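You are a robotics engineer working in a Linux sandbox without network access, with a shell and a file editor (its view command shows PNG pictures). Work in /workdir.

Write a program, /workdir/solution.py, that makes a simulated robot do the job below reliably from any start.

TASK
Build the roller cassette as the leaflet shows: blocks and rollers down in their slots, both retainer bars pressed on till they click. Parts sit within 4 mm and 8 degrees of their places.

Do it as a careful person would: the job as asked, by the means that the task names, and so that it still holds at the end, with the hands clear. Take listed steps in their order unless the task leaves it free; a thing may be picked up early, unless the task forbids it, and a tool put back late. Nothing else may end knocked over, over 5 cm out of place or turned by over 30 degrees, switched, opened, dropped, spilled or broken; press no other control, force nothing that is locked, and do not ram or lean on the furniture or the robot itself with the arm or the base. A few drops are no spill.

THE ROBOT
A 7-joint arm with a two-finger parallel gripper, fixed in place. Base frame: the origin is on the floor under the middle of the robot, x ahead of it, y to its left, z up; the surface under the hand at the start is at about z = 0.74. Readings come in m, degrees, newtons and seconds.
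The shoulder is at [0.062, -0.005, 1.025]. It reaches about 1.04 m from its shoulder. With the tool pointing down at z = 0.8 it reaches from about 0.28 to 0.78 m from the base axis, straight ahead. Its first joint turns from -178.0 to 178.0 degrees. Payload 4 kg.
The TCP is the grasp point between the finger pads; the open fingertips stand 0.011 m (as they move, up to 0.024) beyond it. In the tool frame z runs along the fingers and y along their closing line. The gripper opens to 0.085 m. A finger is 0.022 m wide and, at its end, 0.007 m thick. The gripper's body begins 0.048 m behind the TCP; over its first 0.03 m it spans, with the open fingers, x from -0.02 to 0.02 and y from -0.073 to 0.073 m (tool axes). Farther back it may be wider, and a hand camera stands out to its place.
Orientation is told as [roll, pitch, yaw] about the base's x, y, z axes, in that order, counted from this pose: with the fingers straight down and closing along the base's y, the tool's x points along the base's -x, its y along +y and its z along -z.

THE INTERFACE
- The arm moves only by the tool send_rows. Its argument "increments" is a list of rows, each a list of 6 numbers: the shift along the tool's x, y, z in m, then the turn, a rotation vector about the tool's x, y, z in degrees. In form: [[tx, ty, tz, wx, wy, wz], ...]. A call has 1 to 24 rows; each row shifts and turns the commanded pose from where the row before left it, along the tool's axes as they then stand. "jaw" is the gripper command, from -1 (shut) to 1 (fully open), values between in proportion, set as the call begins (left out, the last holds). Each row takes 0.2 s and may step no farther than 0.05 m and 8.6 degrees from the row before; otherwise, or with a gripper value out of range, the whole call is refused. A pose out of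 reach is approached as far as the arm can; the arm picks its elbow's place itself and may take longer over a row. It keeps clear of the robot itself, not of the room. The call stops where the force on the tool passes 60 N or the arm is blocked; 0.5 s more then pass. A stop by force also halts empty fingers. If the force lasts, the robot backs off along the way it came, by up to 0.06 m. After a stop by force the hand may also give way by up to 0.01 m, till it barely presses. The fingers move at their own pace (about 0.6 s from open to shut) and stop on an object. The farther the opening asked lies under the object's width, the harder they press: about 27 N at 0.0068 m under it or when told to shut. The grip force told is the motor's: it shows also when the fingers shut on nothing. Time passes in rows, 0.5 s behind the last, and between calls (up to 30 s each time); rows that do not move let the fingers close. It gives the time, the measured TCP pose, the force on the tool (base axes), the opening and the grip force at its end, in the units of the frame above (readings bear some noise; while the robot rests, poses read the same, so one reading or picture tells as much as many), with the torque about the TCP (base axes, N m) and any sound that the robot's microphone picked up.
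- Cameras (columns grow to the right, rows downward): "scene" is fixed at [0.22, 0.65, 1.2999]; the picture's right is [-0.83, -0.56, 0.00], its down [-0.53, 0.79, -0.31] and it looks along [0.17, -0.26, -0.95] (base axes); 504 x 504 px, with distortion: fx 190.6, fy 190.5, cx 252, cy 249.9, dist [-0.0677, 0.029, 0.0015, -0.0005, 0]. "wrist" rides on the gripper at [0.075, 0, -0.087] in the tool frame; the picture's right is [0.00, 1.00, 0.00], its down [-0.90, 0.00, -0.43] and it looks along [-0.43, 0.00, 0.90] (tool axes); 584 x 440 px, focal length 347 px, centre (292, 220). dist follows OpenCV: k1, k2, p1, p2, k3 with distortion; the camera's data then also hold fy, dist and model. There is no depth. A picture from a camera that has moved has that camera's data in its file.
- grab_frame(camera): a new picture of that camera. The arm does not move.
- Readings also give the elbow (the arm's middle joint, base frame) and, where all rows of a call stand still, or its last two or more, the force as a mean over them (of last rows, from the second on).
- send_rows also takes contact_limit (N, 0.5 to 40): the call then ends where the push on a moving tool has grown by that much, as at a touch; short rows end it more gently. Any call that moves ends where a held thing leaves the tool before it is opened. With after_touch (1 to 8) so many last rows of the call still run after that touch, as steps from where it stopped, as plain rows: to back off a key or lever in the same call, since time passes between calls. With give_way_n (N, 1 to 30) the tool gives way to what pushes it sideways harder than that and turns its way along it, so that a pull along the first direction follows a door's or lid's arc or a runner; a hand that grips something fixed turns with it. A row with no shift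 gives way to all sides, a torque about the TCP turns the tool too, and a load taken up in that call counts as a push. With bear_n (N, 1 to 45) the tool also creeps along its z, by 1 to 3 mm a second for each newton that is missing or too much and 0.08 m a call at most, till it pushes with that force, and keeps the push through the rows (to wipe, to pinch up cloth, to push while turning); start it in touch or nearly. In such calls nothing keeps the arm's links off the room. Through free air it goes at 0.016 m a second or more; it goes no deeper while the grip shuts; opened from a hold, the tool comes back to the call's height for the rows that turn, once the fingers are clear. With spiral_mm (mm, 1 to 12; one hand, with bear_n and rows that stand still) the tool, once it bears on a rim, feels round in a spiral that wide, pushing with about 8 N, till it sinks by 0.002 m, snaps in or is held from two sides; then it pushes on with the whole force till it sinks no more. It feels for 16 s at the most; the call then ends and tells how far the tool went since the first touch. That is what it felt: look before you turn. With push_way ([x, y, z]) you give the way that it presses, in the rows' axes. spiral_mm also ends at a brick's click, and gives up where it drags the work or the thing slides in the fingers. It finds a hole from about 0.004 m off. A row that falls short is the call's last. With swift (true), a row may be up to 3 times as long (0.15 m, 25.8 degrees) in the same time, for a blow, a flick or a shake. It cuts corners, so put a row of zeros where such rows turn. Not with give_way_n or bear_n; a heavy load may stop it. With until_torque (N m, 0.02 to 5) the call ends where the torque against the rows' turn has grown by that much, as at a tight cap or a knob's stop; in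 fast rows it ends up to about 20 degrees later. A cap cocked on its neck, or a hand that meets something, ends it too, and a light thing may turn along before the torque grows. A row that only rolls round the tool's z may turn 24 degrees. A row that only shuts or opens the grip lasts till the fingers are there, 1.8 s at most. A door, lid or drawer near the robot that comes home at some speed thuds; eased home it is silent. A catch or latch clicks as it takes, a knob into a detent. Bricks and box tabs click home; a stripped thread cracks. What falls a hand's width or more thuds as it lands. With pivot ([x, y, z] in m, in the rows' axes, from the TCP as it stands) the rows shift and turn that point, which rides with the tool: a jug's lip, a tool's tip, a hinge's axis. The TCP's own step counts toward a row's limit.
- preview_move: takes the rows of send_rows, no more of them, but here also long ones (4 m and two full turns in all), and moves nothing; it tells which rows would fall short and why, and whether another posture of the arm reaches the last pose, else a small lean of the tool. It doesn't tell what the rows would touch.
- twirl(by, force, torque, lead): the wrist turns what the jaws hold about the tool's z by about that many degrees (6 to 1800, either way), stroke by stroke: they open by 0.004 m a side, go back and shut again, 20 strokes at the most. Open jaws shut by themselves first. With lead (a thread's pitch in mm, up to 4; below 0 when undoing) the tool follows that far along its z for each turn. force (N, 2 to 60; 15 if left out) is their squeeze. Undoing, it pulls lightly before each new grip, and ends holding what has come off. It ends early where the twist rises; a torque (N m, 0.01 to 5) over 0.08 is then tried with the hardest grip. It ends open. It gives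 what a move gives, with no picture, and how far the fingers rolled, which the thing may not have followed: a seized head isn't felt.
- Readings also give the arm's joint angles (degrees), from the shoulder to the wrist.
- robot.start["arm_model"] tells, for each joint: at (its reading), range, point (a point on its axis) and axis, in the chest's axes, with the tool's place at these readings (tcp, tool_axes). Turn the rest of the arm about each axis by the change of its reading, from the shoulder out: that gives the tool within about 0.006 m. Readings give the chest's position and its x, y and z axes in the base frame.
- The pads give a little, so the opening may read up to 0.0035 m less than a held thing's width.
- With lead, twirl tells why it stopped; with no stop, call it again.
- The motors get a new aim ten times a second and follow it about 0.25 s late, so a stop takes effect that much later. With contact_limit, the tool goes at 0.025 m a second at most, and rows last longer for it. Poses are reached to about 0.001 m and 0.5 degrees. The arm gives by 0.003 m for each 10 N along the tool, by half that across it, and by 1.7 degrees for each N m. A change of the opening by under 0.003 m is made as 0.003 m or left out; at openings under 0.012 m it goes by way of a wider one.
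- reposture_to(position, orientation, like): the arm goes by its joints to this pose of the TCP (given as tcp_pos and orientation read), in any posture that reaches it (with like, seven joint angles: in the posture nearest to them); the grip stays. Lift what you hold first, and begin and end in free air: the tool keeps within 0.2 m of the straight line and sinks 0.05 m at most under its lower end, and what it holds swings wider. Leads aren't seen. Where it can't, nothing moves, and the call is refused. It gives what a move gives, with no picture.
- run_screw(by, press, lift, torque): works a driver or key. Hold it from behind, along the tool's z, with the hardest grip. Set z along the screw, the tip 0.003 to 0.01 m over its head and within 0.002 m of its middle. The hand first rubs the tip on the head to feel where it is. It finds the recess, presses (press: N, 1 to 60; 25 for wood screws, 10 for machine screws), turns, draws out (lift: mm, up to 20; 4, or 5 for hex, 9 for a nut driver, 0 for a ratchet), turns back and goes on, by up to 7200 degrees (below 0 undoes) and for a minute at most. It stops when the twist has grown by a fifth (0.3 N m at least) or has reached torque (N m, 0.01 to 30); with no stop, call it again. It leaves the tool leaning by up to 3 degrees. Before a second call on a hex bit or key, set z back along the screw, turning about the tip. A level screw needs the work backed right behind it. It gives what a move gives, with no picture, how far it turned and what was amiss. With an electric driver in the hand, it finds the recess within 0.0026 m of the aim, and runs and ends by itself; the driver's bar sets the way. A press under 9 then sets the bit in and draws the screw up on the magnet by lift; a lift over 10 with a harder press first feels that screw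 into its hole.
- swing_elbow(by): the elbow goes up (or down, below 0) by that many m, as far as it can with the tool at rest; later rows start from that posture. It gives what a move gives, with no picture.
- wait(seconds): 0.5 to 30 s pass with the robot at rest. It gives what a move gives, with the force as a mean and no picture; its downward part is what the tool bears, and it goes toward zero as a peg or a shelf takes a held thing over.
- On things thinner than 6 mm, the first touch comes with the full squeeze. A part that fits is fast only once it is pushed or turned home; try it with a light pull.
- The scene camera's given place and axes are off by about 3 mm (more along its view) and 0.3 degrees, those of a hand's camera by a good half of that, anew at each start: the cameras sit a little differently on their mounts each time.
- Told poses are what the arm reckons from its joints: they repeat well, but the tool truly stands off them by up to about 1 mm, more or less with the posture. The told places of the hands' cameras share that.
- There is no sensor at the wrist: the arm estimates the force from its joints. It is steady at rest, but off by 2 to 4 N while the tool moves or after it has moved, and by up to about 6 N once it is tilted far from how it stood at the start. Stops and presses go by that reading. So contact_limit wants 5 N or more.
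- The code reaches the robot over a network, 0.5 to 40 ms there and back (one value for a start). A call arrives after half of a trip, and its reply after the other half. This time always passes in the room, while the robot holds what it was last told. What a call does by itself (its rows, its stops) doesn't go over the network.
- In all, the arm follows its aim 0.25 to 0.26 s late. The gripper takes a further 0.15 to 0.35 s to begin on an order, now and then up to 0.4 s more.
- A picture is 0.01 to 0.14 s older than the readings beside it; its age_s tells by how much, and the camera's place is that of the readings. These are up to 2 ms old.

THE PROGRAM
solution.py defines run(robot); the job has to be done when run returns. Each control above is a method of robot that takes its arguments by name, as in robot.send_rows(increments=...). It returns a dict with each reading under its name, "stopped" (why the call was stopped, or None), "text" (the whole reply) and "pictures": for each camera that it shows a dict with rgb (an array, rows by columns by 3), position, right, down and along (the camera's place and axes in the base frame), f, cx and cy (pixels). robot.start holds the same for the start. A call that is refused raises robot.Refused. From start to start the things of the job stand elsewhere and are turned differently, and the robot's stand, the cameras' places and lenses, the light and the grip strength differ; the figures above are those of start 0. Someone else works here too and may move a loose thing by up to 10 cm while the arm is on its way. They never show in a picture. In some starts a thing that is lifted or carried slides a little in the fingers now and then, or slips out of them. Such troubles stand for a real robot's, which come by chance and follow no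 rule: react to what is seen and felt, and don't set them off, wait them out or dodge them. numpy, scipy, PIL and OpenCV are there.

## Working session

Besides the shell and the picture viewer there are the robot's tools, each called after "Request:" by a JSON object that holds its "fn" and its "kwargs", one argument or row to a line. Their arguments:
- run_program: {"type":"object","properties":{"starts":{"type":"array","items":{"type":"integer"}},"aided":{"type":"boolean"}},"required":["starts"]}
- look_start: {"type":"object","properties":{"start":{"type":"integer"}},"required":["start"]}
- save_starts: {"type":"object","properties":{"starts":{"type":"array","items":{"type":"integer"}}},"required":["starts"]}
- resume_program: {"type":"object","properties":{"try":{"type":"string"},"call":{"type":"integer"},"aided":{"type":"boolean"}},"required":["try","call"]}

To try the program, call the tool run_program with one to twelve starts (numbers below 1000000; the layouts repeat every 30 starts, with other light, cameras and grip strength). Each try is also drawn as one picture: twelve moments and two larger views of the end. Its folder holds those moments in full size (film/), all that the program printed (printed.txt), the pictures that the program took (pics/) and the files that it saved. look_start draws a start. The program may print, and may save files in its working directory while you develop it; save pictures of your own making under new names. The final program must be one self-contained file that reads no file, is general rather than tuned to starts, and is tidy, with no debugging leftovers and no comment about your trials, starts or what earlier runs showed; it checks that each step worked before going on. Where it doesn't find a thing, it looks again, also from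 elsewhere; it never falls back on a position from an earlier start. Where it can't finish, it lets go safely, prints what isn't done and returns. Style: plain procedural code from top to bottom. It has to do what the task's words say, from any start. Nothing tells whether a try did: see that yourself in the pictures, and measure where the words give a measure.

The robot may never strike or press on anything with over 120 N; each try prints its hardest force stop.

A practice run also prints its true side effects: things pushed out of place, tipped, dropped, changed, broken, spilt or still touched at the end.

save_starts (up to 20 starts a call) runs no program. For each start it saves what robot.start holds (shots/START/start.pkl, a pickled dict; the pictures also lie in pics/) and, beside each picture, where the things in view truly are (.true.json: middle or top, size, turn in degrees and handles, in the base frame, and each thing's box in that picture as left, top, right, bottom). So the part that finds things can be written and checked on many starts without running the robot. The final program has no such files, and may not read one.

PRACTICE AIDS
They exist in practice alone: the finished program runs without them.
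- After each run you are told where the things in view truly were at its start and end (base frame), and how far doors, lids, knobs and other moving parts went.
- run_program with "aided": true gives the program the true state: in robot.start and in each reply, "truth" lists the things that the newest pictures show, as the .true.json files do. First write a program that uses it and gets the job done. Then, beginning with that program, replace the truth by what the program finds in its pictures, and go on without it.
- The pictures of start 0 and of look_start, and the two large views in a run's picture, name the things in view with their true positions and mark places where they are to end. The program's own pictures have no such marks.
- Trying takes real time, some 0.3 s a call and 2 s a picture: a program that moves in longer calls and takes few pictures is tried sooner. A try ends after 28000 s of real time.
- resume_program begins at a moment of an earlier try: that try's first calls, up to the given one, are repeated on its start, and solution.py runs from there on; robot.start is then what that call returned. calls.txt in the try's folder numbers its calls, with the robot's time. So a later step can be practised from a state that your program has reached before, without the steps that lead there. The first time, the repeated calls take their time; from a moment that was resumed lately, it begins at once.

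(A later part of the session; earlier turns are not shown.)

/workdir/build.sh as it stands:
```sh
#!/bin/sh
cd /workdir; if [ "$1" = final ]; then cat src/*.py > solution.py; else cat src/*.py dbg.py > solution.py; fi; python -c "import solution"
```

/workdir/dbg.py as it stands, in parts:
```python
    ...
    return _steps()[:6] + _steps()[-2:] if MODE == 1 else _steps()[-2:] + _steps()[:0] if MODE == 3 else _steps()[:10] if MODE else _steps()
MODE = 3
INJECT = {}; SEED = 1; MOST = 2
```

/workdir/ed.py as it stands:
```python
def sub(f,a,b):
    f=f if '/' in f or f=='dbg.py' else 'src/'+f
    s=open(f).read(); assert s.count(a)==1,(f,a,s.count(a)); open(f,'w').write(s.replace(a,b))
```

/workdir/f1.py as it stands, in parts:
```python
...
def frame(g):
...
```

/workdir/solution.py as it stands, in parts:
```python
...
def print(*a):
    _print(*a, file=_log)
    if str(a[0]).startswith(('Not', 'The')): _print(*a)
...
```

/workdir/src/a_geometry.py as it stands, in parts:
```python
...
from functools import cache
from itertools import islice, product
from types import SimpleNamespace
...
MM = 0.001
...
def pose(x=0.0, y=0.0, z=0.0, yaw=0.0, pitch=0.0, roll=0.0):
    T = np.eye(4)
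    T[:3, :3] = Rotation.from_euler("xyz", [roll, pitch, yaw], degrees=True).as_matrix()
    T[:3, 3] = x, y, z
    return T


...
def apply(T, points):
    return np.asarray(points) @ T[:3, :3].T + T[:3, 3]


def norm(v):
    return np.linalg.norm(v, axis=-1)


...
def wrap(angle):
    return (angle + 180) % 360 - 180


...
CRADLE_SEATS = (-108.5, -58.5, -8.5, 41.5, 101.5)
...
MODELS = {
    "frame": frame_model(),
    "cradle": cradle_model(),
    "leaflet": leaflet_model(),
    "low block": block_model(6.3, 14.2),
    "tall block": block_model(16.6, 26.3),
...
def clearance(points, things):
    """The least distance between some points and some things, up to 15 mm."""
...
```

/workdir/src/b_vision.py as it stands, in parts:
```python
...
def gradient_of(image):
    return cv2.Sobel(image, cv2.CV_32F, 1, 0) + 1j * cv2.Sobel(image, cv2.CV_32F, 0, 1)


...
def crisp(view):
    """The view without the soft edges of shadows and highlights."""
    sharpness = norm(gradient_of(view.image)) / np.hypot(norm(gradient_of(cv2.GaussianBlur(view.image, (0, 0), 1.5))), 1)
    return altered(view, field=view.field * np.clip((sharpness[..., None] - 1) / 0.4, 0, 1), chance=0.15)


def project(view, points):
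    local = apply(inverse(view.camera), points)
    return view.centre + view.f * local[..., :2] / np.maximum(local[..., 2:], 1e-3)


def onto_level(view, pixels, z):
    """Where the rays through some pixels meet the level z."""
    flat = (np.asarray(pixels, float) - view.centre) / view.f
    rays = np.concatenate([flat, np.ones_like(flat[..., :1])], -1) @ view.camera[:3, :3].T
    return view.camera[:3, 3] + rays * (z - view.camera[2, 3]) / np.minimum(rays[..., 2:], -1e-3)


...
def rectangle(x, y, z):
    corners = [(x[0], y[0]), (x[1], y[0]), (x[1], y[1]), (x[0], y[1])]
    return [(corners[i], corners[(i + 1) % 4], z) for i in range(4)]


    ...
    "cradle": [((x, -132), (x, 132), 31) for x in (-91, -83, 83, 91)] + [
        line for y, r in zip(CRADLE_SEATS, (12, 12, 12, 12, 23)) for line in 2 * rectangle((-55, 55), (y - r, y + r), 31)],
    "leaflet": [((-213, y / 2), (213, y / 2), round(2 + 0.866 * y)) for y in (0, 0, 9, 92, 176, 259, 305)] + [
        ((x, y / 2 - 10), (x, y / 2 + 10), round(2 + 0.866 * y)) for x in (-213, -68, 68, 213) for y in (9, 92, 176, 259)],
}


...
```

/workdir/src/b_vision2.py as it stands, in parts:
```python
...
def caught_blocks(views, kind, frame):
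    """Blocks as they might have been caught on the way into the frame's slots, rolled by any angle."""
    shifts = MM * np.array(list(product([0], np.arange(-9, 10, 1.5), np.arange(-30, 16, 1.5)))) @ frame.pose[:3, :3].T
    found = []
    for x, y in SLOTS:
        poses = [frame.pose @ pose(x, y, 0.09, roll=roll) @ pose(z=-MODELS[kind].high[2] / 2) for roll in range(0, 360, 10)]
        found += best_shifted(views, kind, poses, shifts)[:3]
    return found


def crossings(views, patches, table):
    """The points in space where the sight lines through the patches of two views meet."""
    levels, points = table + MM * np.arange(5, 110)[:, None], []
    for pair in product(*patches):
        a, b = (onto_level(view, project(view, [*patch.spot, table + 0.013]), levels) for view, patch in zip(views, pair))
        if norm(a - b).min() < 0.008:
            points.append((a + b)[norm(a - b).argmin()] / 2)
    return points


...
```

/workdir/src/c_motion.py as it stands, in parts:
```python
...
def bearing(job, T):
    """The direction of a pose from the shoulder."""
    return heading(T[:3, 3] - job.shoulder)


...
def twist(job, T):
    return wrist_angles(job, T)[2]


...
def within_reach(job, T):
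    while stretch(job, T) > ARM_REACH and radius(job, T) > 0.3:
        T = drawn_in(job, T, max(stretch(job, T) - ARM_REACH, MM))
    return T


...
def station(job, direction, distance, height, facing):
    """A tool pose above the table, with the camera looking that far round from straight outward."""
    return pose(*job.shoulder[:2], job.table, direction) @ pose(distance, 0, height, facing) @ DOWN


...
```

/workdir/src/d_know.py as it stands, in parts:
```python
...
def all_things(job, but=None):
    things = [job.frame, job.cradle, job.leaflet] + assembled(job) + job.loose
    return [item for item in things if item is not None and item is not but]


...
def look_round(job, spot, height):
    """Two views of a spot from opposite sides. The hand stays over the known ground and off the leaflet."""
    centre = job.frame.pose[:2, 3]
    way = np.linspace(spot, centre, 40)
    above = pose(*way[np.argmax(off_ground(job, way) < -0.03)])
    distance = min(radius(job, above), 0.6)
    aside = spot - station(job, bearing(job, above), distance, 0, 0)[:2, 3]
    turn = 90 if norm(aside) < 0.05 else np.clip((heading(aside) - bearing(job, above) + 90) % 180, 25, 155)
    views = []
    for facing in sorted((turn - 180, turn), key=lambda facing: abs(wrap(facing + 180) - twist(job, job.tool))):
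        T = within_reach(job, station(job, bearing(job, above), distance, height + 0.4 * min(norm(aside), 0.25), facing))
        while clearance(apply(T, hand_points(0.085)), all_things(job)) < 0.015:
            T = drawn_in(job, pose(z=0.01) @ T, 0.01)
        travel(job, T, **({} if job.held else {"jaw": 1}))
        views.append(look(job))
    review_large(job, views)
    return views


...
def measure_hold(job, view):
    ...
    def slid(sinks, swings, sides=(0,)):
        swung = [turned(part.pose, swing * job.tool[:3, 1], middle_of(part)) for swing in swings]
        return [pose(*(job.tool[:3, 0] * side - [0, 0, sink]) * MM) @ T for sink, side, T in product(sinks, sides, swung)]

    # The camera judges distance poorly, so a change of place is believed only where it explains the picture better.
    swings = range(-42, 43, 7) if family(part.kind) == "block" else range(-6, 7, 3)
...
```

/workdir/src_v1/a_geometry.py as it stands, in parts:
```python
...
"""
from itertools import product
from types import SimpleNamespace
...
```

```bash
cd /workdir; cat src/e_plan.py src/f_handle.py
```

```text
# ---------------------------------------------------------------- planning grips

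# The hand's body, its camera and the wrist, in the tool's axes.
HAND = [slab((-40, 40), (-45, 45), (-200, -66)), slab((40, 110), (-30, 30), (-130, -75)),
        slab((-50, 50), (-50, 50), (-370, -200))]
FINGER_PLAY = 0.006
HOVER = 0.065


def surface_points(corners, spacing=0.005):
    counts = [int(norm(corners[k] - corners[0]) / spacing) + 2 for k in (1, 3, 4)]
    grid = np.array(list(product(*(np.linspace(0, 1, count) for count in counts))))
    u, v, w = grid[((grid == 0) | (grid == 1)).any(1)].T
    weights = np.array([(1 - u) * (1 - v), u * (1 - v), u * v, (1 - u) * v])
    return np.r_[weights * (1 - w), weights * w].T @ corners


@cache
def hand_points(gap):
    return np.concatenate([surface_points(corners) for corners in finger_slabs(gap) + [PALM]]
                          + [surface_points(corners, 0.008) for corners in HAND])


def is_upright(part):
    return family(part.kind) == "roller" or part.pose[2, 2] > 0.75


def grips(part, pitches, rolls=(0,), yaws=(0,), shifts=(0,), play=FINGER_PLAY):
    """The ways to close the fingers across a part, with the tool leaning, askew and some mm off its middle."""
    roller = family(part.kind) == "roller"
    size, middle = part.model.high - part.model.low, (part.model.high + part.model.low) / 2
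    level = [axis for axis in range(3) if axis != standing_axis(part)]
    return [SimpleNamespace(axis=axis, side=side, pitch=pitch, roll=roll, yaw=yaw, width=size[axis],
                            opening=size[axis] + 2 * play + 0.35 * MM * abs(yaw),
                            point=middle + shift * MM * np.eye(3)[along], depth=0.010 if roller else 0.007,
                            cost=abs(pitch) + abs(roll) * (0.5 if roller else 3) + 2 * abs(yaw) + 3 * abs(shift))
            for (axis, along), side, pitch, roll, yaw, shift
            in product((level, level[::-1]), SIDES, pitches, rolls, yaws, shifts) if size[axis] < 0.05]


def rib_grips(part, pitches, height, depth):
    """The ways to close the fingers on the ends of a bar's rib, round a point at some height over its base."""
    return [altered(grip, axis=1, width=0.0492, opening=0.0492 + 2 * FINGER_PLAY, point=[0, 0, height], depth=depth)
            for grip in grips(part, pitches)]


def pick_pose(job, part, grip):
    """Where the tool takes a part: the pads' ends round its middle, as low as what it lies on allows."""
    closing, up = grip.side * part.pose[:3, grip.axis], upward(part)
    T = pose(*apply(part.pose, grip.point))
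    T[:3, :3] = np.c_[np.cross(closing, up), closing, up]
    T = T @ pose(yaw=grip.yaw, roll=grip.roll) @ pose(pitch=grip.pitch) @ DOWN
    T = T @ pose(z=grip.depth - fingertip(grip.width))
    fingers = np.concatenate(finger_slabs(grip.width) + finger_slabs(grip.opening))
    floor = job.table if family(part.kind) == "roller" else max(job.table, corners_of(part)[:, 2].min())
    return pose(z=max(0, floor + 0.0023 - apply(T, fingers)[:, 2].min())) @ T


def hold(part, grip, pick):
    """The part as the tool holds it, once it lies flat against the pads and midway between them."""
    flat = turned(part.pose, rotation_onto(grip.side * part.pose[:3, grip.axis], pick[:3, 1]), middle_of(part))
    offset = inverse(pick) @ flat
    offset[1, 3] -= middle_of(thing(part.kind, offset))[1]
    return SimpleNamespace(kind=part.kind, width=grip.width, offset=offset, first_offset=offset)


def awkwardness(job, T):
    """What a tool pose costs for nearing a joint's stop or leaving the known ground; infinite where it won't do."""
    swivel, bend, turn = wrist_angles(job, T)
    tip, camera, wrist = off_ground(job, apply(T, [[0, 0, 0], [0.11, 0, -0.1], [0, 0, -WRIST]]))
    overhang = max(0, max(camera, wrist + 0.05) - max(tip, 0))
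    if swivel > 100 or not 10 < bend < 108 or abs(turn) > 160 or overhang > 0.125:
        return np.inf
    if stretch(job, pose(z=0.012) @ T) > ARM_REACH + MM:
        return np.inf
    return 0.1 * max(0, abs(turn) - 100) + 40 * overhang


def pick_cost(job, part, grip):
    """How awkward a grip is to take, and more so where it has failed before."""
    pick = pick_pose(job, part, grip)
    hover = pick @ pose(z=-HOVER)
    if stretch(job, hover) > ARM_REACH + 2 * MM or wrist_angles(job, hover)[1] > 110:
        return np.inf
    failures = sum(apart(pick, T) < 0.015 and norm(step_between(pick, T)[3:]) < 10 for T in job.failed_picks)
    return awkwardness(job, pick) + 60 * failures


def room_to_pick(job, part, grip):
    pick, points = pick_pose(job, part, grip), hand_points(grip.opening)
    if apply(pick, np.concatenate(HAND))[:, 2].min() < job.table + 0.008:
        return 0
    hover = pick @ pose(z=-HOVER)
    return min(clearance(apply(T, points), all_things(job, part))
               for T in (pick, pick @ pose(z=-HOVER / 2), hover, pose(z=0.04) @ hover))


def best_plan(options, room):
    """The cheapest option, counting a lack of room as a cost too."""
    best, least = None, np.inf
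    for option in sorted(options, key=lambda option: option.cost):
        if option.cost >= least:
            break
        space = room(option)
        cost = option.cost + 3 * max(0, 7 - space / MM)
        if space > 1.5 * MM and cost < least:
            best, least = option, cost
    return best


def plan_for_seat(job, part, seat):
    """A grip that takes an upright part where it lies and fits it into its seat, if there is one."""
    roller, options = family(part.kind) == "roller", []
    for grip in grips(part, range(-24, 25, 3) if roller else (-6, -3, 0, 3, 6), range(-24, 25, 4) if roller else (0,)):
        pick, to_pick = pick_pose(job, part, grip), pick_cost(job, part, grip)
        if grip.axis != int(roller) or to_pick == np.inf:
            continue
        for half_turn in (0, 180):
            goal = seat @ pose(yaw=half_turn)
            T = job.frame.pose @ goal @ inverse(hold(part, grip, pick).offset)
            reachable = leaned(job, pose(z=0.024) @ T)
            cost = grip.cost + to_pick + awkwardness(job, pose(z=-0.012) @ reachable)
            cost += 3 * angle_between(T[:3, 2], reachable[:3, 2]) + 0.01 * abs(twist(job, T) - twist(job, pick))
            options.append(SimpleNamespace(part=part, grip=grip, seat=goal, tool=T, cost=cost))

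    def room(option):
        points = apply(option.tool, hand_points(option.grip.width + 0.005))
        at_seat = clearance(points, all_things(job, part))
        return min(at_seat + 2 * MM, room_to_pick(job, part, option.grip)) if at_seat > 0 else 0

    return best_plan(options, room)


def laid_down(job, part):
    """The part as it comes to rest on the table."""
    T = unrolled(part.pose) if family(part.kind) == "roller" else part.pose
    T = turned(T, rotation_onto(upward(thing(part.kind, T)), [0, 0, 1]), middle_of(part))
    return thing(part.kind, pose(z=job.table - corners_of(thing(part.kind, T))[:, 2].min()) @ T)


def tipping_plans(job, part):
    """The grips with which a fallen part is tipped about the fingers' closing line toward upright."""
    tips = [(grip, tip) for pitch, tip in ((-35, 90), (55, -90), (-35, 70), (35, -70))
            for grip in grips(part, [pitch])]
    if family(part.kind) == "bar" and standing_axis(part) == 2:
        # A bar on its back is turned end over end, till it drops onto its base.
        tips = [(grip, tip) for pitch, tip in ((55, -110), (65, -110), (-35, 110))
                for grip in grips(part, [pitch], shifts=(-20, 0, 20))]
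    elif family(part.kind) == "bar":
        # A bar on its side is taken by the ends of its rib, and tipped till it drops onto its base.
        tips = [(grip, 58) for grip in rib_grips(part, [0], 0.0235, 0.007)]
    plans = []
    for grip, tip in tips:
        flat = laid_down(job, part).pose
        rest = turned(flat, tip * grip.side * flat[:3, grip.axis], flat[:3, 3])
        cost = 90 - abs(tip) + pick_cost(job, part, grip)
        if rest[2, 2] > flat[2, 2] + 0.5 and cost < np.inf:
            plans.append(SimpleNamespace(part=part, grip=grip, seat=None, rest=rest, cost=cost))
    return plans


def free_spots(job, part, count=8):
    """Open places on the known ground within easy reach, each with a cost for how near other things stand."""
    spots = ground_spots(job, 0.01, -0.02)
    spots = spots[abs(norm(spots - job.shoulder[:2]) - 0.51) < 0.15]
    space = np.full(len(spots), 0.09)
    for item in all_things(job, part):
        corners = corners_of(item)
        outline = ConvexHull(corners[:, :2]).equations
        tallness = min(corners[:, 2].max() - job.table, 0.09)
        space = np.minimum(space, (spots @ outline[:, :2].T + outline[:, 2]).max(1) - 0.6 * tallness)
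    costs = 20 * norm(spots - part.pose[:2, 3]) - 1000 * space
    chosen = []
    for index in np.argsort(costs):
        if len(chosen) < count and all(norm(spots[index] - spot) > 0.05 for spot, _ in chosen):
            chosen.append((spots[index], costs[index]))
    return chosen


def put_pose(job, part, held, rest, anyhow=False):
    """Where the tool sets a held part down, resting as told; unless anyhow, so that it can be taken on from there."""
    box = apply(held.offset, surface_points(slab(*zip(part.model.low / MM, part.model.high / MM))))
    points, options = np.r_[hand_points(held.width + 2 * FINGER_PLAY), box], []
    for (spot, cost), yaw in product(free_spots(job, part), range(0, 360, 15)):
        T = pose(yaw=yaw) @ rest
        T = pose(*spot - middle_of(thing(part.kind, T))[:2]) @ T @ inverse(held.offset)
        T = pose(z=job.table - apply(T, points)[:, 2].min()) @ T
        cost += awkwardness(job, T) + 0.02 * abs(twist(job, T) - twist(job, job.tool))
        options.append(SimpleNamespace(tool=T, cost=cost))

    def room(option):
        laid = laid_down(job, thing(part.kind, option.tool @ held.offset))
        space = min(clearance(apply(T, points), all_things(job, part)) for T in (option.tool, pose(z=0.04) @ option.tool))
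        if anyhow:
            return space - 0.005
        if space < 0.008 or apply(option.tool, box)[:, 2].min() > job.table + 0.008:
            return 0
        elsewhere = altered(job, loose=[other for other in job.loose if other is not part])
        onward = is_upright(laid) or any(room_to_pick(elsewhere, laid, plan.grip) > 0.004
                                         for plan in tipping_plans(job, laid))
        return space - 0.005 if onward else 0

    best = best_plan(options, room)
    return None if best is None else best.tool


def plan_for_table(job, part):
    """A grip that brings a part to an open place within easy reach, tipping it toward upright if it has fallen."""
    options = [] if is_upright(part) else tipping_plans(job, part)
    if family(part.kind) == "roller":
        ways = grips(part, range(-36, 37, 12), range(-40, 41, 8), shifts=(0, -18, 18), play=0.003)
        ways += [altered(grip, opening=grip.width + 0.002, depth=0.005, cost=grip.cost + 60) for grip in ways]
    elif family(part.kind) == "bar":
        ways = grips(part, range(-30, 31, 10), range(-16, 17, 8), shifts=(0, -6, 6), play=0.003)
        if is_upright(part):
            ways += [altered(grip, cost=grip.cost + 40) for grip in rib_grips(part, range(-10, 11, 5), 0.0145, 0.001)]
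    else:
        ways = grips(part, range(-30, 31, 10), range(-16, 17, 8), (0, -20, 20), (0, -6, 6), play=0.003)
        ways += [altered(grip, depth=depth, cost=grip.cost + 100 - 10 * depth / MM) for depth in (0.001, -0.004, -0.009)
                 for grip in grips(part, range(-40, 41, 20), range(-32, 33, 16), (0, -20, 20), play=0.003)]
    for grip in ways:
        cost = 200 + grip.cost + pick_cost(job, part, grip)
        options.append(SimpleNamespace(part=part, grip=grip, seat=None, rest=laid_down(job, part).pose, cost=cost))

    def room(option):
        space = room_to_pick(job, part, option.grip)
        held = hold(part, option.grip, pick_pose(job, part, option.grip))
        return space if space > 1.5 * MM and put_pose(job, part, held, option.rest) is not None else 0

    return best_plan(options, room)


def choose_plan(job, kind, seat):
    """Prefers a part that can go straight into the seat, unless another has fallen into the frame."""
    parts = parts_of(job, kind)
    for group in ([part for part in parts if lies_over(part, job.frame)], parts):
        for part in filter(is_upright, group):
            if plan := plan_for_seat(job, part, seat):
                return plan
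        for part in group:
            if plan := plan_for_table(job, part):
                return plan
    return None


# ---------------------------------------------------------------- handling the parts

# The height in the frame from which each kind of part is lowered, and that above which it has play.
ENTRY = {"low block": (91, 91), "tall block": (91, 91), "metal roller": (101, 36), "rubber roller": (101, 62),
         "adhesive roll": (101, 101), "retainer bar": (101, 101)}


def release(job):
    """Opens a little and draws the fingers straight up."""
    move(job, pose(z=job.tool[2, 3] - job.aim[2, 3]) @ job.aim)
    open_up(job)


def open_up(job):
    job.last_seen += in_hand(job)
    width, job.held = job.held.width, None
    set_jaw(job, width + 0.006)
    move(job, leaned(job, pose(z=0.03) @ job.aim), 0.01)


def take(job, part, grip):
    """Looks at a part from close above, grips it and lifts it. Tells whether it is in the hand."""
    hover = pick_pose(job, part, grip) @ pose(z=-HOVER)
    if not travel(job, hover, jaw=jaw_for(grip.opening)):
        forget(job, part)
        return False
    planned = part.pose
    note_parts(job, look(job))
    as_planned = any(other is part for other in job.loose) and planned[:3, 2] @ part.pose[:3, 2] > 0
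    if not as_planned or room_to_pick(job, part, grip) < MM:
        return False
    forget(job, part)
    pick = pick_pose(job, part, grip)
    if settle(job, pick @ pose(z=-0.035)):
        lower(job, pick, 8)
    if norm(step_between(job.tool, pick)[:3]) < 3 * MM:
        set_jaw(job, 0)
    if not grip_fits(job, grip.width):
        set_jaw(job, grip.opening)
        move(job, hover)
        return False
    job.held = hold(part, grip, job.tool)
    job.last_seen.pop()
    move(job, pose(z=0.012) @ job.aim, 0.006)
    move(job, job.aim @ pose(z=-0.04), 0.015)
    return True


def put_down(job, rest=None):
    """Sets the held part down on an open place of the table: resting as told, or on its lowest side, or as it hangs."""
    for attempt in range(4):
        part = in_hand(job)[0]
        T = put_pose(job, part, job.held, laid_down(job, part).pose if rest is None else rest)
        as_told = T is not None and rest is not None
        if T is None:
            T = put_pose(job, part, job.held, DOWN @ job.held.offset, anyhow=True)
        if T is None:
            raise Unfinished("there is no room on the table")
        if attempt and apart(T, job.aim) < 0.03 and norm(step_between(job.aim, T)[3:]) < 20:
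            break
        travel(job, pose(z=0.05) @ T)
        view = look(job)
        measure_hold(job, view)
        note_parts(job, view)
    move(job, pose(z=0.03) @ T)
    lower(job, pose(z=-0.006) @ T, 6)
    release(job)
    if as_told:
        job.loose.append(laid_down(job, job.last_seen.pop()))


def over_seat(job, seat, height):
    """The tool pose that holds the part straight above its seat, at a height in the frame."""
    return leaned(job, job.frame.pose @ pose(z=height - seat[2, 3]) @ seat @ inverse(job.held.offset))


def above_seat_by(job, seat):
    return (inverse(job.frame.pose) @ job.tool @ job.held.offset)[2, 3] - seat[2, 3]


def sight(job):
    """Measures the part in the hand and the frame in one picture. Tells whether both were seen."""
    view = look(job)
    quality = measure_hold(job, view)
    if locate_frame(job, view, in_hand(job)):
        return quality > 0.3
    look_round(job, job.frame.pose[:2, 3], 0.25)
    return False


def held_well(job, seat):
    """Tells whether the hand has room at the seat, with the part as it now sits in the fingers."""
    T = job.frame.pose @ seat @ inverse(job.held.offset)
    return (angle_between(T[:3, 2], [0, 0, -1]) < 35
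            and clearance(apply(T, hand_points(job.held.width)), all_things(job)) > -MM)


def line_up(job, seat, height):
    """Brings the held part above its seat, guided by two pictures. Tells whether it stands ready."""
    return (travel(job, over_seat(job, seat, height + 0.035)) and sight(job) and held_well(job, seat)
            and settle(job, over_seat(job, seat, height)) and sight(job) and held_well(job, seat)
            and settle(job, over_seat(job, seat, height)))


def bottom_out(job, seat):
    """Lowers the held part till it bears. Tells whether that was at the height of its seat."""
    enough = (5 if job.held.kind == "retainer bar" else 3.3) * MM
    for force in (9, 12, 15, 15, 15):
        goal = pose(z=-max(above_seat_by(job, seat), 0) - 0.003) @ job.tool
        touched = not lower(job, goal, force) or job.tool[2, 3] > goal[2, 3] + 0.0015
        if job.clicked or touched and above_seat_by(job, seat) < enough:
            return True
    return False


def insert(job, seat):
    """Lowers the held part into its seat and lets go. Tells whether it went all the way down."""
    entry, tight = (height * MM for height in ENTRY[job.held.kind])
    for _ in range(3):
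        if held_well(job, seat) and line_up(job, seat, entry):
            if tight < entry and lower(job, over_seat(job, seat, tight), 8):
                settle(job, over_seat(job, seat, tight))
            if bottom_out(job, seat):
                release(job)
                return True
            lower(job, pose(z=entry - seat[2, 3] - above_seat_by(job, seat)) @ job.tool, 25)
    put_down(job)
    return False


def in_seat(job, part, seat):
    """Tells whether a part has its seat's place and direction."""
    wanted = thing(part.kind, job.frame.pose @ seat)
    axis = np.argmax(part.model.high - part.model.low) if family(part.kind) != "block" else 0
    offset = middle_of(part) - middle_of(wanted)
    return (norm(offset[:2]) < 3 * MM and abs(offset[2]) < (6 if family(part.kind) == "bar" else 3.5) * MM
            and abs(part.pose[:3, axis] @ wanted.pose[:3, axis]) > 0.99 and is_upright(part))


def sits(job, kind, seat):
    """Looks from above whether a part is in its seat, and not caught higher up."""
    move(job, leaned(job, pose(z=job.table + 0.145 - job.aim[2, 3]) @ job.aim), 0.02)
    view = look(job)
    locate_frame(job, view, [thing(kind, job.frame.pose @ seat)])
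    others, seated = [job.frame] + assembled(job), job.frame.pose @ seat
    part = thing(kind, fit([view], MODELS[kind], seated, (1, 1, 2, 0.3, 0.3, 0.5), others))
    view = unexplained(view, others)
    higher = [pose(z=rise * MM) @ seated @ pose(roll=roll) for rise, roll in product(range(30, 76, 2), (-20, 0, 20))]
    needed = np.clip(match(view, kind, higher, 6, (1, 1, 2, 3, 3, 2), others, True).quality - 0.1, 0.11, 0.3)
    return score(view, part.model, part.pose, others) > needed and in_seat(job, part, seat)


def place(job, kind, seat, wanted):
    """Brings one of the parts of a kind into a seat; wanted is how many of them should still be loose."""
    looked_again = False
    for _ in range(16):
        if len(parts_of(job, kind)) < wanted:
            search(job, kind, wanted)
        for part in parts_of(job, kind):
            if in_seat(job, part, seat):
                forget(job, part)
                return
        plan = choose_plan(job, kind, seat)
        if plan is None:
            if looked_again:
                raise Unfinished(f"no {kind} can be gripped")
            looked_again = True
            for part in parts_of(job, kind):
                forget(job, part)
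            continue
        try:
            if not take(job, plan.part, plan.grip):
                job.failed_picks.append(pick_pose(job, plan.part, plan.grip))
            elif plan.seat is None:
                put_down(job, plan.rest)
            elif insert(job, plan.seat) and sits(job, kind, seat):
                return
        except Dropped:
            open_up(job)
            if apart(job.last_seen[-1].pose, job.frame.pose @ seat) < 0.01 and sits(job, kind, seat):
                return
    raise Unfinished(f"a {kind} could not be brought into its seat")


def press(job, seat):
    """Presses a bar home with the shut fingertips on its rib, till it clicks."""
    for along in (0, -0.012, 0.012):
        rib = job.frame.pose @ seat @ pose(0, along, MODELS["retainer bar"].high[2])
        top = min((rib @ pose(z=fingertip(0), yaw=half_turn) @ DOWN for half_turn in (0, 180)),
                  key=lambda T: abs(twist(job, T) - twist(job, job.tool)))
        above = leaned(job, pose(z=0.012) @ top)
        if travel(job, above, jaw=-1) and settle(job, above):
            lower(job, leaned(job, top), 6)
            while job.reading["contact_force"][2] < (22 if job.clicked else 40) and job.aim[2, 3] > top[2, 3] - 0.028:
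                move(job, pose(z=-0.002) @ job.aim)
            move(job, leaned(job, pose(z=0.03) @ top))
            if job.clicked:
                return
    raise Unfinished("a retainer bar did not click")


def let_go(job):
    """Leaves whatever is held on the table, or else on what lies below the hand."""
    with suppress(Unfinished, Dropped, job.robot.Refused):
        if job.held:
            put_down(job)
    with suppress(Unfinished, Dropped, job.robot.Refused):
        if job.held:
            lower(job, pose(z=job.table - job.aim[2, 3]) @ job.aim, 6)
    if job.held:
        open_up(job)


def steps():
    """The parts and their seats in the frame, in the leaflet's order."""
    return ([("low block", pose(x, y, 0.0142)) for x, y in SLOTS]
            + [("metal roller", pose(0, y, 0.024)) for y in (-0.021, 0.021)]
            + [("tall block", pose(x, y, 0.0292)) for x, y in SLOTS]
            + [("rubber roller", pose(0, y, 0.0486)) for y in (-0.021, 0.021)]
            + [("adhesive roll", pose(0, 0, 0.075))]
            + [("retainer bar", pose(x, 0, 0.086)) for x in (-0.085, 0.085)])


def run(robot):
    job, to_do = begin(robot), steps()
    try:
        find_mount(job)
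        survey(job)
        while to_do:
            kind, seat = to_do[0]
            job.clicked = False
            place(job, kind, seat, sum(other == kind for other, _ in to_do))
            if kind == "retainer bar":
                press(job, seat)
            job.last_seen = [part for part in job.last_seen if not lies_over(part, job.frame)]
            job.placed.append(to_do.pop(0))
        print("The cassette is built.")
    except (Unfinished, robot.Refused) as reason:
        let_go(job)
        print(f"Not finished: {reason}. Still to be fitted: {', '.join(kind for kind, _ in to_do)}.")
    with suppress(Unfinished):
        move(job, within_reach(job, pose(z=job.table + 0.25 - job.aim[2, 3]) @ job.aim))
```

```bash
cd /workdir; sed -i 's/^MODE = 3/MODE = 2/' dbg.py; ./build.sh; rm -f log.txt; sed -n 1,137p dbg.py | cut -c1-220; df -h /workdir | tail -1
```

```text
import pickle as _pickle, time as _time, sys as _sys
_n = [0]; _truth = [None]
_log = open('log.txt', 'w', buffering=1)
_print = print
def print(*a):
    _print(*a, file=_log)
    if str(a[0]).startswith(('Not', 'The')): _print(*a)
def _f(T): return '(%.4f %.4f %.4f y%.1f)' % (*T[:3, 3], heading(T[:3, 0]))
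def _v(x, n=1): return '[' + ' '.join('%.*f' % (n, a) for a in x) + ']'
def _s(x): return _v(np.r_[x[:3] * 1e3, x[3:]])
def look(job):
    reply = job.robot.grab_frame(camera="wrist")
    picture = reply["pictures"]["wrist"]
    _n[0] += 1; _truth[0] = reply.get('truth')
    if isinstance(_truth[0], dict): _truth[0] = _truth[0].get('things')
    tag = _sys._getframe(1).f_code.co_name
    with open('v%03d.pkl' % _n[0], 'wb') as f:
        _pickle.dump(dict(picture=picture, tool=job.tool, mount=job.mount, gap=job.reading["finger_gap"], tag=tag, table=job.table,
            truth=reply.get('truth'), held=vars(job.held) if job.held else None, placed=job.placed, shoulder=job.shoulder,
            frame=job.frame.pose if job.frame else None,
            things=[(t.kind, t.pose) for t in all_things(job)]), f)
    print('  look v%03d %s t=%.0f' % (_n[0], tag, job.reading['time_s']), 'J', _v(job.reading['joint angles'], 0), 'dev%.0f' % (job.reading['joint angles'][0] - bearing(job, job.tool @ pose(z=-WRIST))))
    return make_view(picture, job.tool @ job.mount, job.tool, job.reading["finger_gap"])
_follow = follow
_calls = [0]
def follow(job, poses, **o):
    who = _sys._getframe(1).f_code.co_name
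    if INJECT and job.held: _inject(job, who, poses, _sys._getframe(2).f_code.co_name)
    try: ok = _follow(job, poses, **o)
    except Dropped:
        print('    DROPPED in', who, _sys._getframe(2).f_code.co_name, _f(job.tool), 'gap%.1f' % (job.reading['finger_gap'] * 1e3), job.reading.get('heard'), (job.reading['stopped'] or '')[:80]); raise
    r = job.reading
    snd = {k: v for k, v in r.items() if 'sound' in k or 'hear' in k}
    if not ok or (who in ('lower', 'set_jaw') and _sys._getframe(2).f_code.co_name != 'travel') or any(snd.values()) or norm(r['contact_force']) > 8 or (job.held and abs(r['finger_gap'] - job.held.width) > .003):
        print('    %s ok=%d t=%.1f miss%s F%s gap%.1f %s %s' % (who, ok, r['time_s'], _s(step_between(poses[-1], job.tool)), _v(r['contact_force']), r['finger_gap'] * 1e3, (r['stopped'] or '').replace('the force on the t
        if 'click' in r['text'] or 'thud' in r['text'] or (not ok and not r['stopped']): print('    TEXT', r['text'].replace('\n', ' | '))
    return ok
_survey = survey
def survey(job):
    _survey(job)
    for t in all_things(job): print('  ', t.kind, _f(t.pose), '%.2f' % t.seen_from)
_take = take
def take(job, part, grip):
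    print(' take', part.kind, _f(part.pose), 'up%.1f r%.3f' % (part.pose[2, 2], radius(job, part.pose)), 'ax%d p%d r%d' % (grip.axis, grip.pitch, grip.roll), 'tw%.0f' % twist(job, pick_pose(job, part, grip)))
    ok = _take(job, part, grip)
    if not ok: print(' TAKE FAILED')
    return ok
_mh = measure_hold
def measure_hold(job, view):
    before = job.held.offset.copy()
    q = _mh(job, view)
    D = job.held.offset @ inverse(before); c = middle_of(thing(job.held.kind, before))
    extra = ''
    if _truth[0]:
        m = middle_of(in_hand(job)[0]); t = min(_truth[0], key=lambda t: norm(np.array(t['centre']) - m))
        extra = 'ERR' + _v(job.tool[:3, :3].T @ (m - t['centre']) * 1e3)
    print('    hold %s q%.2f d%s rot%s %s' % (job.held.kind[:3], q, _v((apply(D, c) - c) * 1e3), _v(Rotation.from_matrix(D[:3, :3]).as_rotvec(degrees=True)), extra))
    return q
_lf = locate_frame
def locate_frame(job, view, hand):
    before = job.frame.pose.copy()
    ok = _lf(job, view, hand)
    print('    frame ok=%d q%.2f d%s' % (ok, score(view, job.frame.model, job.frame.pose, assembled(job) + list(hand)), _s(step_between(before, job.frame.pose))))
    return ok
_release = release
def release(job):
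    print('    release at', _s(step_between(job.frame.pose, job.tool @ job.held.offset)))
    _release(job)
_np = note_parts
def note_parts(job, view, *a, **k):
    before = [(p, p.pose.copy()) for p in job.loose]
    _np(job, view, *a, **k)
    for p, T in before:
        if not any(p is q for q in job.loose): print('    GONE', p.kind, _f(T))
    for q in job.loose:
        if not any(p is q for p, _ in before): print('    NEW', q.kind, _f(q.pose), 'up%.1f q%.2f' % (q.pose[2, 2], getattr(q, 'quality', 0)))
_pd = put_down
def put_down(job, *a):
    print(' put_down'); return _pd(job, *a)
_ins = insert
def insert(job, seat):
    print(' insert', job.held.kind, _f(seat), 'r%.3f' % radius(job, job.frame.pose @ seat))
    ok = _ins(job, seat)
    print(' -> inserted' if ok else ' -> INSERT FAILED')
    return ok
_sits = sits
def sits(job, kind, seat):
    global fit
    f0, last = fit, []
    def fit(views, model, start, freedom, others=(), *a, **k):
        T = f0(views, model, start, freedom, others, *a, **k)
        if last: return T
        last[:] = [score(unexplained(views[0], others), model, T, others), step_between(start, T)]; return T
    try: ok = _sits(job, kind, seat)
    finally: fit = f0
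    print('    sits=%d %s q%.2f d%s' % (ok, kind, last[0], _s(last[1])))
    return ok
_search = search
def search(job, kind, wanted):
    print(' SEARCH', kind, wanted, len(parts_of(job, kind)))
    _search(job, kind, wanted)
    print(' SEARCH done')
_nf = note_fallen
def note_fallen(job, views, kind, wanted, sus):
    before = list(job.loose); t0 = _time.process_time()
    out = _nf(job, views, kind, wanted, sus)
    print('    note_fallen %.1fs' % (_time.process_time() - t0), *[_v(s, 3) for s in out[:2]])
    for q in job.loose:
        if not any(p is q for p in before): print('    FALLEN', q.kind, _f(q.pose), _v(middle_of(q), 4), 'up%.1f q%.2f ev%.0f' % (q.pose[2, 2], q.quality, q.evidence))
    return out
_rp = review_parts
def review_parts(job, view):
    before = list(job.loose)
    _rp(job, view)
    if _sys._getframe(1).f_code.co_name != 'note_parts':
        for p in before:
            if not any(p is q for q in job.loose): print('    GONE', p.kind, _f(p.pose))
_cal = calibrate
def calibrate(view, gap):
    out = _cal(view, gap); print('calibrate q%.2f' % out[1], _s(step_between(inverse(view.tool) @ view.camera, out[0]))); return out
_cp = choose_plan
def choose_plan(job, kind, seat):
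    t0 = _time.process_time(); plan = _cp(job, kind, seat)
    print(' plan %.1fs %s' % (_time.process_time() - t0, 'NONE' if plan is None else 'seat' if plan.seat is not None else 'TABLE')); return plan
_rl = review_large
def review_large(job, views):
    before = [t.pose.copy() for t in (job.frame, job.cradle)]
    _rl(job, views)
    for t, T in zip((job.frame, job.cradle), before):
        if not np.allclose(t.pose, T): print('    LARGE MOVED', t.kind, _s(step_between(T, t.pose)))
_uw = unwind
def unwind(job):
    before = job.reading
    _uw(job)
    if job.reading is not before: print(' UNWIND', _v(before['joint angles'], 0), _v(job.reading['joint angles'], 0), job.reading['text'].replace('\n', ' | '))
/dev/vda        252G  7.8G   74G  10% /
```

Request:
{"fn": "run_program", "kwargs": {
  "starts": [3,8,14,22],
  "aided": true
}}

```text
start 3: the program ran to its end; ended at 1801 s after 887 calls; force stops 0; side effects: none; picture: runs/031_start3/film.png
truly, at the start (base frame, m): cassette frame middle [0.456, 0.406, 0.787], turned -86.0 degrees; low bearing block middle [0.541, 0.226, 0.747], turned 133.0 degrees; low bearing block middle [0.596, 0.103, 0.747], turned 123.0 degrees; low bearing block middle [0.472, 0.106, 0.747], turned -118.0 degrees; low bearing block middle [0.495, 0.148, 0.747], turned 143.0 degrees; tall bearing block middle [0.322, 0.514, 0.753], turned 64.0 degrees; tall bearing block middle [0.398, 0.141, 0.753], turned -95.0 degrees; tall bearing block middle [0.305, 0.322, 0.753], turned 52.0 degrees; tall bearing block middle [0.493, 0.23, 0.753], turned -56.0 degrees; metal roller middle [0.034, 0.523, 0.77], turned -49.0 degrees; rubber roller middle [0.072, 0.555, 0.77], turned -49.0 degrees; metal roller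 middle [0.11, 0.588, 0.77], turned -49.0 degrees; rubber roller middle [0.148, 0.62, 0.77], turned -49.0 degrees; adhesive roll middle [0.194, 0.659, 0.77], turned -49.0 degrees; retainer bar middle [0.7, 0.346, 0.749], turned 148.0 degrees; retainer bar middle [0.341, 0.228, 0.749], turned 38.0 degrees
truly, at the end (base frame, m): cassette frame middle [0.456, 0.406, 0.787], turned -86.0 degrees; low bearing block middle [0.442, 0.32, 0.761], turned 94.0 degrees; low bearing block middle [0.484, 0.324, 0.761], turned 95.0 degrees; tall bearing block middle [0.47, 0.493, 0.782], turned 94.0 degrees; tall bearing block middle [0.442, 0.321, 0.782], turned -86.0 degrees; tall bearing block middle [0.484, 0.324, 0.782], turned 94.0 degrees; tall bearing block middle [0.429, 0.49, 0.782], turned 94.0 degrees; metal roller middle [0.436, 0.405, 0.764], turned -86.0 degrees; rubber roller middle [0.077, 0.556, 0.77], turned -48.0 degrees; metal roller middle [0.478, 0.408, 0.764], turned -86.0 degrees; rubber roller middle [0.152, 0.623, 0.77], turned -48.0 degrees; adhesive roll middle [0.196, 0.663, 0.77], turned -48.0 degrees; retainer bar middle [0.702, 0.345, 0.749], turned 144.0 degrees; retainer bar middle [0.341, 0.228, 0.749], turned 38.0 degrees; leaflet middle [0.568, 0.69, 0.873], turned -42.0 degrees; roller cradle middle [0.121, 0.596, 0.756], turned -48.0 degrees
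The cassette is built.

start 8: the program ran to its end; ended at 1455 s after 700 calls; force stops 0; side effects: cassette tall on the floor; picture: runs/031_start8/film.png
truly, at the start (base frame, m): cassette frame middle [0.37, 0.422, 0.787], turned -145.0 degrees; low bearing block middle [0.57, 0.084, 0.747], turned 110.0 degrees; low bearing block middle [0.524, 0.26, 0.747], turned -164.0 degrees; low bearing block middle [0.488, 0.535, 0.747], turned -26.0 degrees; low bearing block middle [0.74, 0.194, 0.747], turned 17.0 degrees; tall bearing block middle [0.658, 0.372, 0.753], turned 147.0 degrees; tall bearing block middle [0.543, 0.497, 0.753], turned 5.0 degrees; tall bearing block middle [0.47, 0.342, 0.753], turned -128.0 degrees; tall bearing block middle [0.718, 0.028, 0.753], turned 103.0 degrees; metal roller middle [0.105, 0.602, 0.77], turned -73.0 degrees; rubber roller middle [0.153, 0.617, 0.77], turned -73.0 degrees; metal roller middle [0.201, 0.632, 0.77], turned -73.0 degrees; rubber roller middle [0.248, 0.647, 0.77], turned -73.0 degrees; adhesive roll middle [0.305, 0.664, 0.77], turned -73.0 degrees; retainer bar middle [0.798, 0.269, 0.749], turned -58.0 degrees; retainer bar middle [0.582, 0.183, 0.749], turned -101.0 degrees
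truly, at the end (base frame, m): cassette frame middle [0.37, 0.423, 0.787], turned -145.0 degrees; tall bearing block middle [0.313, 0.356, 0.782], turned 35.0 degrees; tall bearing block middle [0.569, 0.605, 0.753], turned 9.0 degrees; tall bearing block middle [0.718, 0.028, 0.753], turned 103.0 degrees; metal roller middle [0.358, 0.44, 0.764], turned -145.0 degrees; rubber roller middle [0.153, 0.617, 0.77], turned -73.0 degrees; metal roller middle [0.383, 0.406, 0.764], turned -145.0 degrees; rubber roller middle [0.248, 0.647, 0.77], turned -73.0 degrees; adhesive roll middle [0.306, 0.664, 0.77], turned -73.0 degrees; retainer bar middle [0.798, 0.269, 0.749], turned -58.0 degrees; retainer bar middle [0.582, 0.183, 0.749], turned -101.0 degrees
Not finished: a tall block was not found. Still to be fitted: tall block, tall block, tall block.

start 14: the program ran to its end; ended at 1904 s after 871 calls; force stops 0; side effects: none; picture: runs/031_start14/film.png
truly, at the start (base frame, m): cassette frame middle [0.506, 0.293, 0.787], turned 131.0 degrees; low bearing block middle [0.422, 0.052, 0.747], turned -27.0 degrees; low bearing block middle [0.717, 0.158, 0.747], turned -1.0 degrees; low bearing block middle [0.755, 0.193, 0.747], turned -84.0 degrees; low bearing block middle [0.686, -0.054, 0.747], turned -119.0 degrees; tall bearing block middle [0.375, 0.169, 0.753], turned -18.0 degrees; tall bearing block middle [0.647, 0.337, 0.753], turned 45.0 degrees; tall bearing block middle [0.515, 0.078, 0.753], turned -122.0 degrees; tall bearing block middle [0.451, 0.132, 0.753], turned -68.0 degrees; metal roller middle [0.104, 0.423, 0.77], turned -66.0 degrees; rubber roller middle [0.149, 0.444, 0.77], turned -66.0 degrees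; metal roller middle [0.195, 0.464, 0.77], turned -66.0 degrees; rubber roller middle [0.24, 0.485, 0.77], turned -66.0 degrees; adhesive roll middle [0.295, 0.51, 0.77], turned -66.0 degrees; retainer bar middle [0.337, 0.306, 0.749], turned 48.0 degrees; retainer bar middle [0.648, 0.182, 0.749], turned -78.0 degrees
truly, at the end (base frame, m): cassette frame middle [0.506, 0.293, 0.787], turned 131.0 degrees; low bearing block middle [0.546, 0.215, 0.761], turned -50.0 degrees; low bearing block middle [0.578, 0.242, 0.761], turned -49.0 degrees; tall bearing block middle [0.435, 0.344, 0.782], turned -50.0 degrees; tall bearing block middle [0.467, 0.371, 0.782], turned -49.0 degrees; tall bearing block middle [0.546, 0.214, 0.782], turned -49.0 degrees; tall bearing block middle [0.577, 0.242, 0.782], turned -50.0 degrees; metal roller middle [0.491, 0.28, 0.764], turned 130.0 degrees; rubber roller middle [0.149, 0.444, 0.77], turned -66.0 degrees; metal roller middle [0.523, 0.306, 0.764], turned -49.0 degrees; rubber roller middle [0.24, 0.485, 0.77], turned -66.0 degrees; adhesive roll middle [0.295, 0.51, 0.77], turned -66.0 degrees; retainer bar middle [0.337, 0.306, 0.749], turned 48.0 degrees; retainer bar middle [0.648, 0.182, 0.749], turned -78.0 degrees; leaflet middle [0.663, 0.524, 0.873], turned -47.0 degrees; roller cradle middle [0.203, 0.468, 0.756], turned -66.0 degrees
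The cassette is built.

start 22: the program ran to its end; ended at 1713 s after 836 calls; force stops 0; side effects: none; picture: runs/031_start22/film.png
truly, at the start (base frame, m): cassette frame middle [0.432, 0.382, 0.787], turned -45.0 degrees; low bearing block middle [0.528, 0.23, 0.747], turned -132.0 degrees; low bearing block middle [0.589, 0.014, 0.747], turned -109.0 degrees; low bearing block middle [0.632, 0.277, 0.747], turned 101.0 degrees; low bearing block middle [0.568, 0.211, 0.747], turned 123.0 degrees; tall bearing block middle [0.575, 0.369, 0.753], turned -136.0 degrees; tall bearing block middle [0.658, 0.156, 0.753], turned 29.0 degrees; tall bearing block middle [0.667, 0.238, 0.753], turned -65.0 degrees; tall bearing block middle [0.75, 0.035, 0.753], turned 15.0 degrees; metal roller middle [0.157, 0.449, 0.77], turned -27.0 degrees; rubber roller middle [0.179, 0.493, 0.77], turned -27.0 degrees; metal roller middle [0.202, 0.538, 0.77], turned -27.0 degrees; rubber roller middle [0.224, 0.583, 0.77], turned -27.0 degrees; adhesive roll middle [0.251, 0.636, 0.77], turned -27.0 degrees; retainer bar middle [0.597, 0.085, 0.749], turned 31.0 degrees; retainer bar middle [0.746, 0.239, 0.749], turned -142.0 degrees
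truly, at the end (base frame, m): cassette frame middle [0.432, 0.382, 0.787], turned -45.0 degrees; low bearing block middle [0.507, 0.337, 0.761], turned 135.0 degrees; low bearing block middle [0.478, 0.307, 0.761], turned 136.0 degrees; tall bearing block middle [0.385, 0.457, 0.782], turned -45.0 degrees; tall bearing block middle [0.356, 0.427, 0.782], turned 135.0 degrees; tall bearing block middle [0.507, 0.337, 0.782], turned -44.0 degrees; tall bearing block middle [0.478, 0.308, 0.782], turned -44.0 degrees; metal roller middle [0.416, 0.368, 0.764], turned -44.0 degrees; rubber roller middle [0.179, 0.493, 0.77], turned -27.0 degrees; metal roller middle [0.446, 0.398, 0.764], turned -45.0 degrees; rubber roller middle [0.224, 0.583, 0.77], turned -27.0 degrees; adhesive roll middle [0.251, 0.636, 0.77], turned -27.0 degrees; retainer bar middle [0.597, 0.085, 0.749], turned 31.0 degrees; retainer bar middle [0.746, 0.239, 0.749], turned -142.0 degrees; roller cradle middle [0.206, 0.546, 0.756], turned -27.0 degrees; leaflet middle [0.689, 0.555, 0.873], turned -51.0 degrees
The cassette is built.
```

```bash
cd /workdir; awk 'length > 120 {print FILENAME": "FNR": "length}' src/*.py; ./build.sh final; python - <<'E'
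import ast, collections
src=open('solution.py').read(); t=ast.parse(src)
uses=collections.Counter(n.id for n in ast.walk(t) if isinstance(n,ast.Name) and isinstance(n.ctx,ast.Load))
for n in t.body:
    names=[]
    if isinstance(n,(ast.FunctionDef,ast.ClassDef)): names=[n.name]
    elif isinstance(n,ast.Assign): names=[x.id for tg in n.targets for x in ast.walk(tg) if isinstance(x,ast.Name)]
    elif isinstance(n,(ast.Import,ast.ImportFrom)): names=[a.asname or a.name for a in n.names]
    for k in names:
        if uses[k]==0: print('unused',k)
for f in ast.walk(t):
    if isinstance(f,ast.FunctionDef):
        loads={n.id for n in ast.walk(f) if isinstance(n,ast.Name) and isinstance(n.ctx,ast.Load)}
        stores={n.id for n in ast.walk(f) if isinstance(n,ast.Name) and isinstance(n.ctx,ast.Store)}|{a.arg for a in f.args.args}
        for s in stores-loads-{'_'}: print('unused local',f.name,s)
print(len(src.splitlines()))
E
grep -n -i -E "trial|debug|earlier run|start [0-9]|TODO" solution.py | head; cat build.sh; cat ed.py
```

```text
src/b_vision.py: 49: 121
src/b_vision.py: 231: 123
src/b_vision.py: 233: 123
src/b_vision2.py: 242: 124
src/b_vision2.py: 251: 122
src/d_know.py: 204: 121
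src/d_know.py: 280: 122
src/e_plan.py: 195: 122
unused islice
unused run
1820
#!/bin/sh
cd /workdir; if [ "$1" = final ]; then cat src/*.py > solution.py; else cat src/*.py dbg.py > solution.py; fi; python -c "import solution"
def sub(f,a,b):
    f=f if '/' in f or f=='dbg.py' else 'src/'+f
    s=open(f).read(); assert s.count(a)==1,(f,a,s.count(a)); open(f,'w').write(s.replace(a,b))
```

```bash
cd /workdir; cat > e1.py <<'E'
from ed import sub
sub('a_geometry.py','from itertools import islice, product','from itertools import product')
sub('b_vision.py','''    sharpness = norm(gradient_of(view.image)) / np.hypot(norm(gradient_of(cv2.GaussianBlur(view.image, (0, 0), 1.5))), 1)
''','''    blurred = cv2.GaussianBlur(view.image, (0, 0), 1.5)
    sharpness = norm(gradient_of(view.image)) / np.hypot(norm(gradient_of(blurred)), 1)
''')
sub('b_vision.py','''        line for y, r in zip(CRADLE_SEATS, (12, 12, 12, 12, 23)) for line in 2 * rectangle((-55, 55), (y - r, y + r), 31)],
''','''        line for y, r in zip(CRADLE_SEATS, (12, 12, 12, 12, 23))
        for line in 2 * rectangle((-55, 55), (y - r, y + r), 31)],
''')
sub('b_vision.py','''        ((x, y / 2 - 10), (x, y / 2 + 10), round(2 + 0.866 * y)) for x in (-213, -68, 68, 213) for y in (9, 92, 176, 259)],
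''','''        ((x, y / 2 - 10), (x, y / 2 + 10), round(2 + 0.866 * y))
        for x, y in product((-213, -68, 68, 213), (9, 92, 176, 259))],
''')
sub('b_vision2.py','''        poses = [frame.pose @ pose(x, y, 0.09, roll=roll) @ pose(z=-MODELS[kind].high[2] / 2) for roll in range(0, 360, 10)]
''','''        poses = [frame.pose @ pose(x, y, 0.09, roll=roll) @ pose(z=-MODELS[kind].high[2] / 2)
                 for roll in range(0, 360, 10)]
''')
sub('b_vision2.py','''        a, b = (onto_level(view, project(view, [*patch.spot, table + 0.013]), levels) for view, patch in zip(views, pair))
''','''        a, b = (onto_level(view, project(view, [*patch.spot, table + 0.013]), levels)
                for view, patch in zip(views, pair))
''')
sub('d_know.py','''    views = []
    for facing in sorted((turn - 180, turn), key=lambda facing: abs(wrap(facing + 180) - twist(job, job.tool))):
        T = within_reach(job, station(job, bearing(job, above), distance, height + 0.4 * min(norm(aside), 0.25), facing))
''','''    height, views = height + 0.4 * min(norm(aside), 0.25), []
    for facing in sorted((turn - 180, turn), key=lambda facing: abs(wrap(facing + 180) - twist(job, job.tool))):
        T = within_reach(job, station(job, bearing(job, above), distance, height, facing))
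''')
sub('d_know.py','''        return [pose(*(job.tool[:3, 0] * side - [0, 0, sink]) * MM) @ T for sink, side, T in product(sinks, sides, swung)]
''','''        return [pose(*(job.tool[:3, 0] * side - [0, 0, sink]) * MM) @ T
                for sink, side, T in product(sinks, sides, swung)]
''')
sub('e_plan.py','''        space = min(clearance(apply(T, points), all_things(job, part)) for T in (option.tool, pose(z=0.04) @ option.tool))
''','''        space = min(clearance(apply(pose(z=rise) @ option.tool, points), all_things(job, part)) for rise in (0, 0.04))
''')
E
python e1.py; sed -i 's/^MODE = 2/MODE = 0/' dbg.py; tail -2 dbg.py; awk 'length > 120 {print FILENAME": "FNR": "length}' src/*.py; ./build.sh; rm -f log.txt; grep -c "" runs/031_start8/log.txt; grep -E "TAKE FAILED|INSERT FAILED|sits=0|Not fin" runs/031_*/log.txt | cut -c1-150 | head -30
```

```text
MODE = 0
INJECT = {}; SEED = 1; MOST = 2
368
runs/031_start14/log.txt: TAKE FAILED
runs/031_start22/log.txt:    sits=0 low block q0.66 d[0.3 -0.1 -0.0 0.0 -0.0 0.1]
runs/031_start22/log.txt: TAKE FAILED
runs/031_start22/log.txt: TAKE FAILED
runs/031_start3/log.txt: TAKE FAILED
runs/031_start8/log.txt: TAKE FAILED
runs/031_start8/log.txt:Not finished: a tall block was not found. Still to be fitted: tall block, tall block, tall block.
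```

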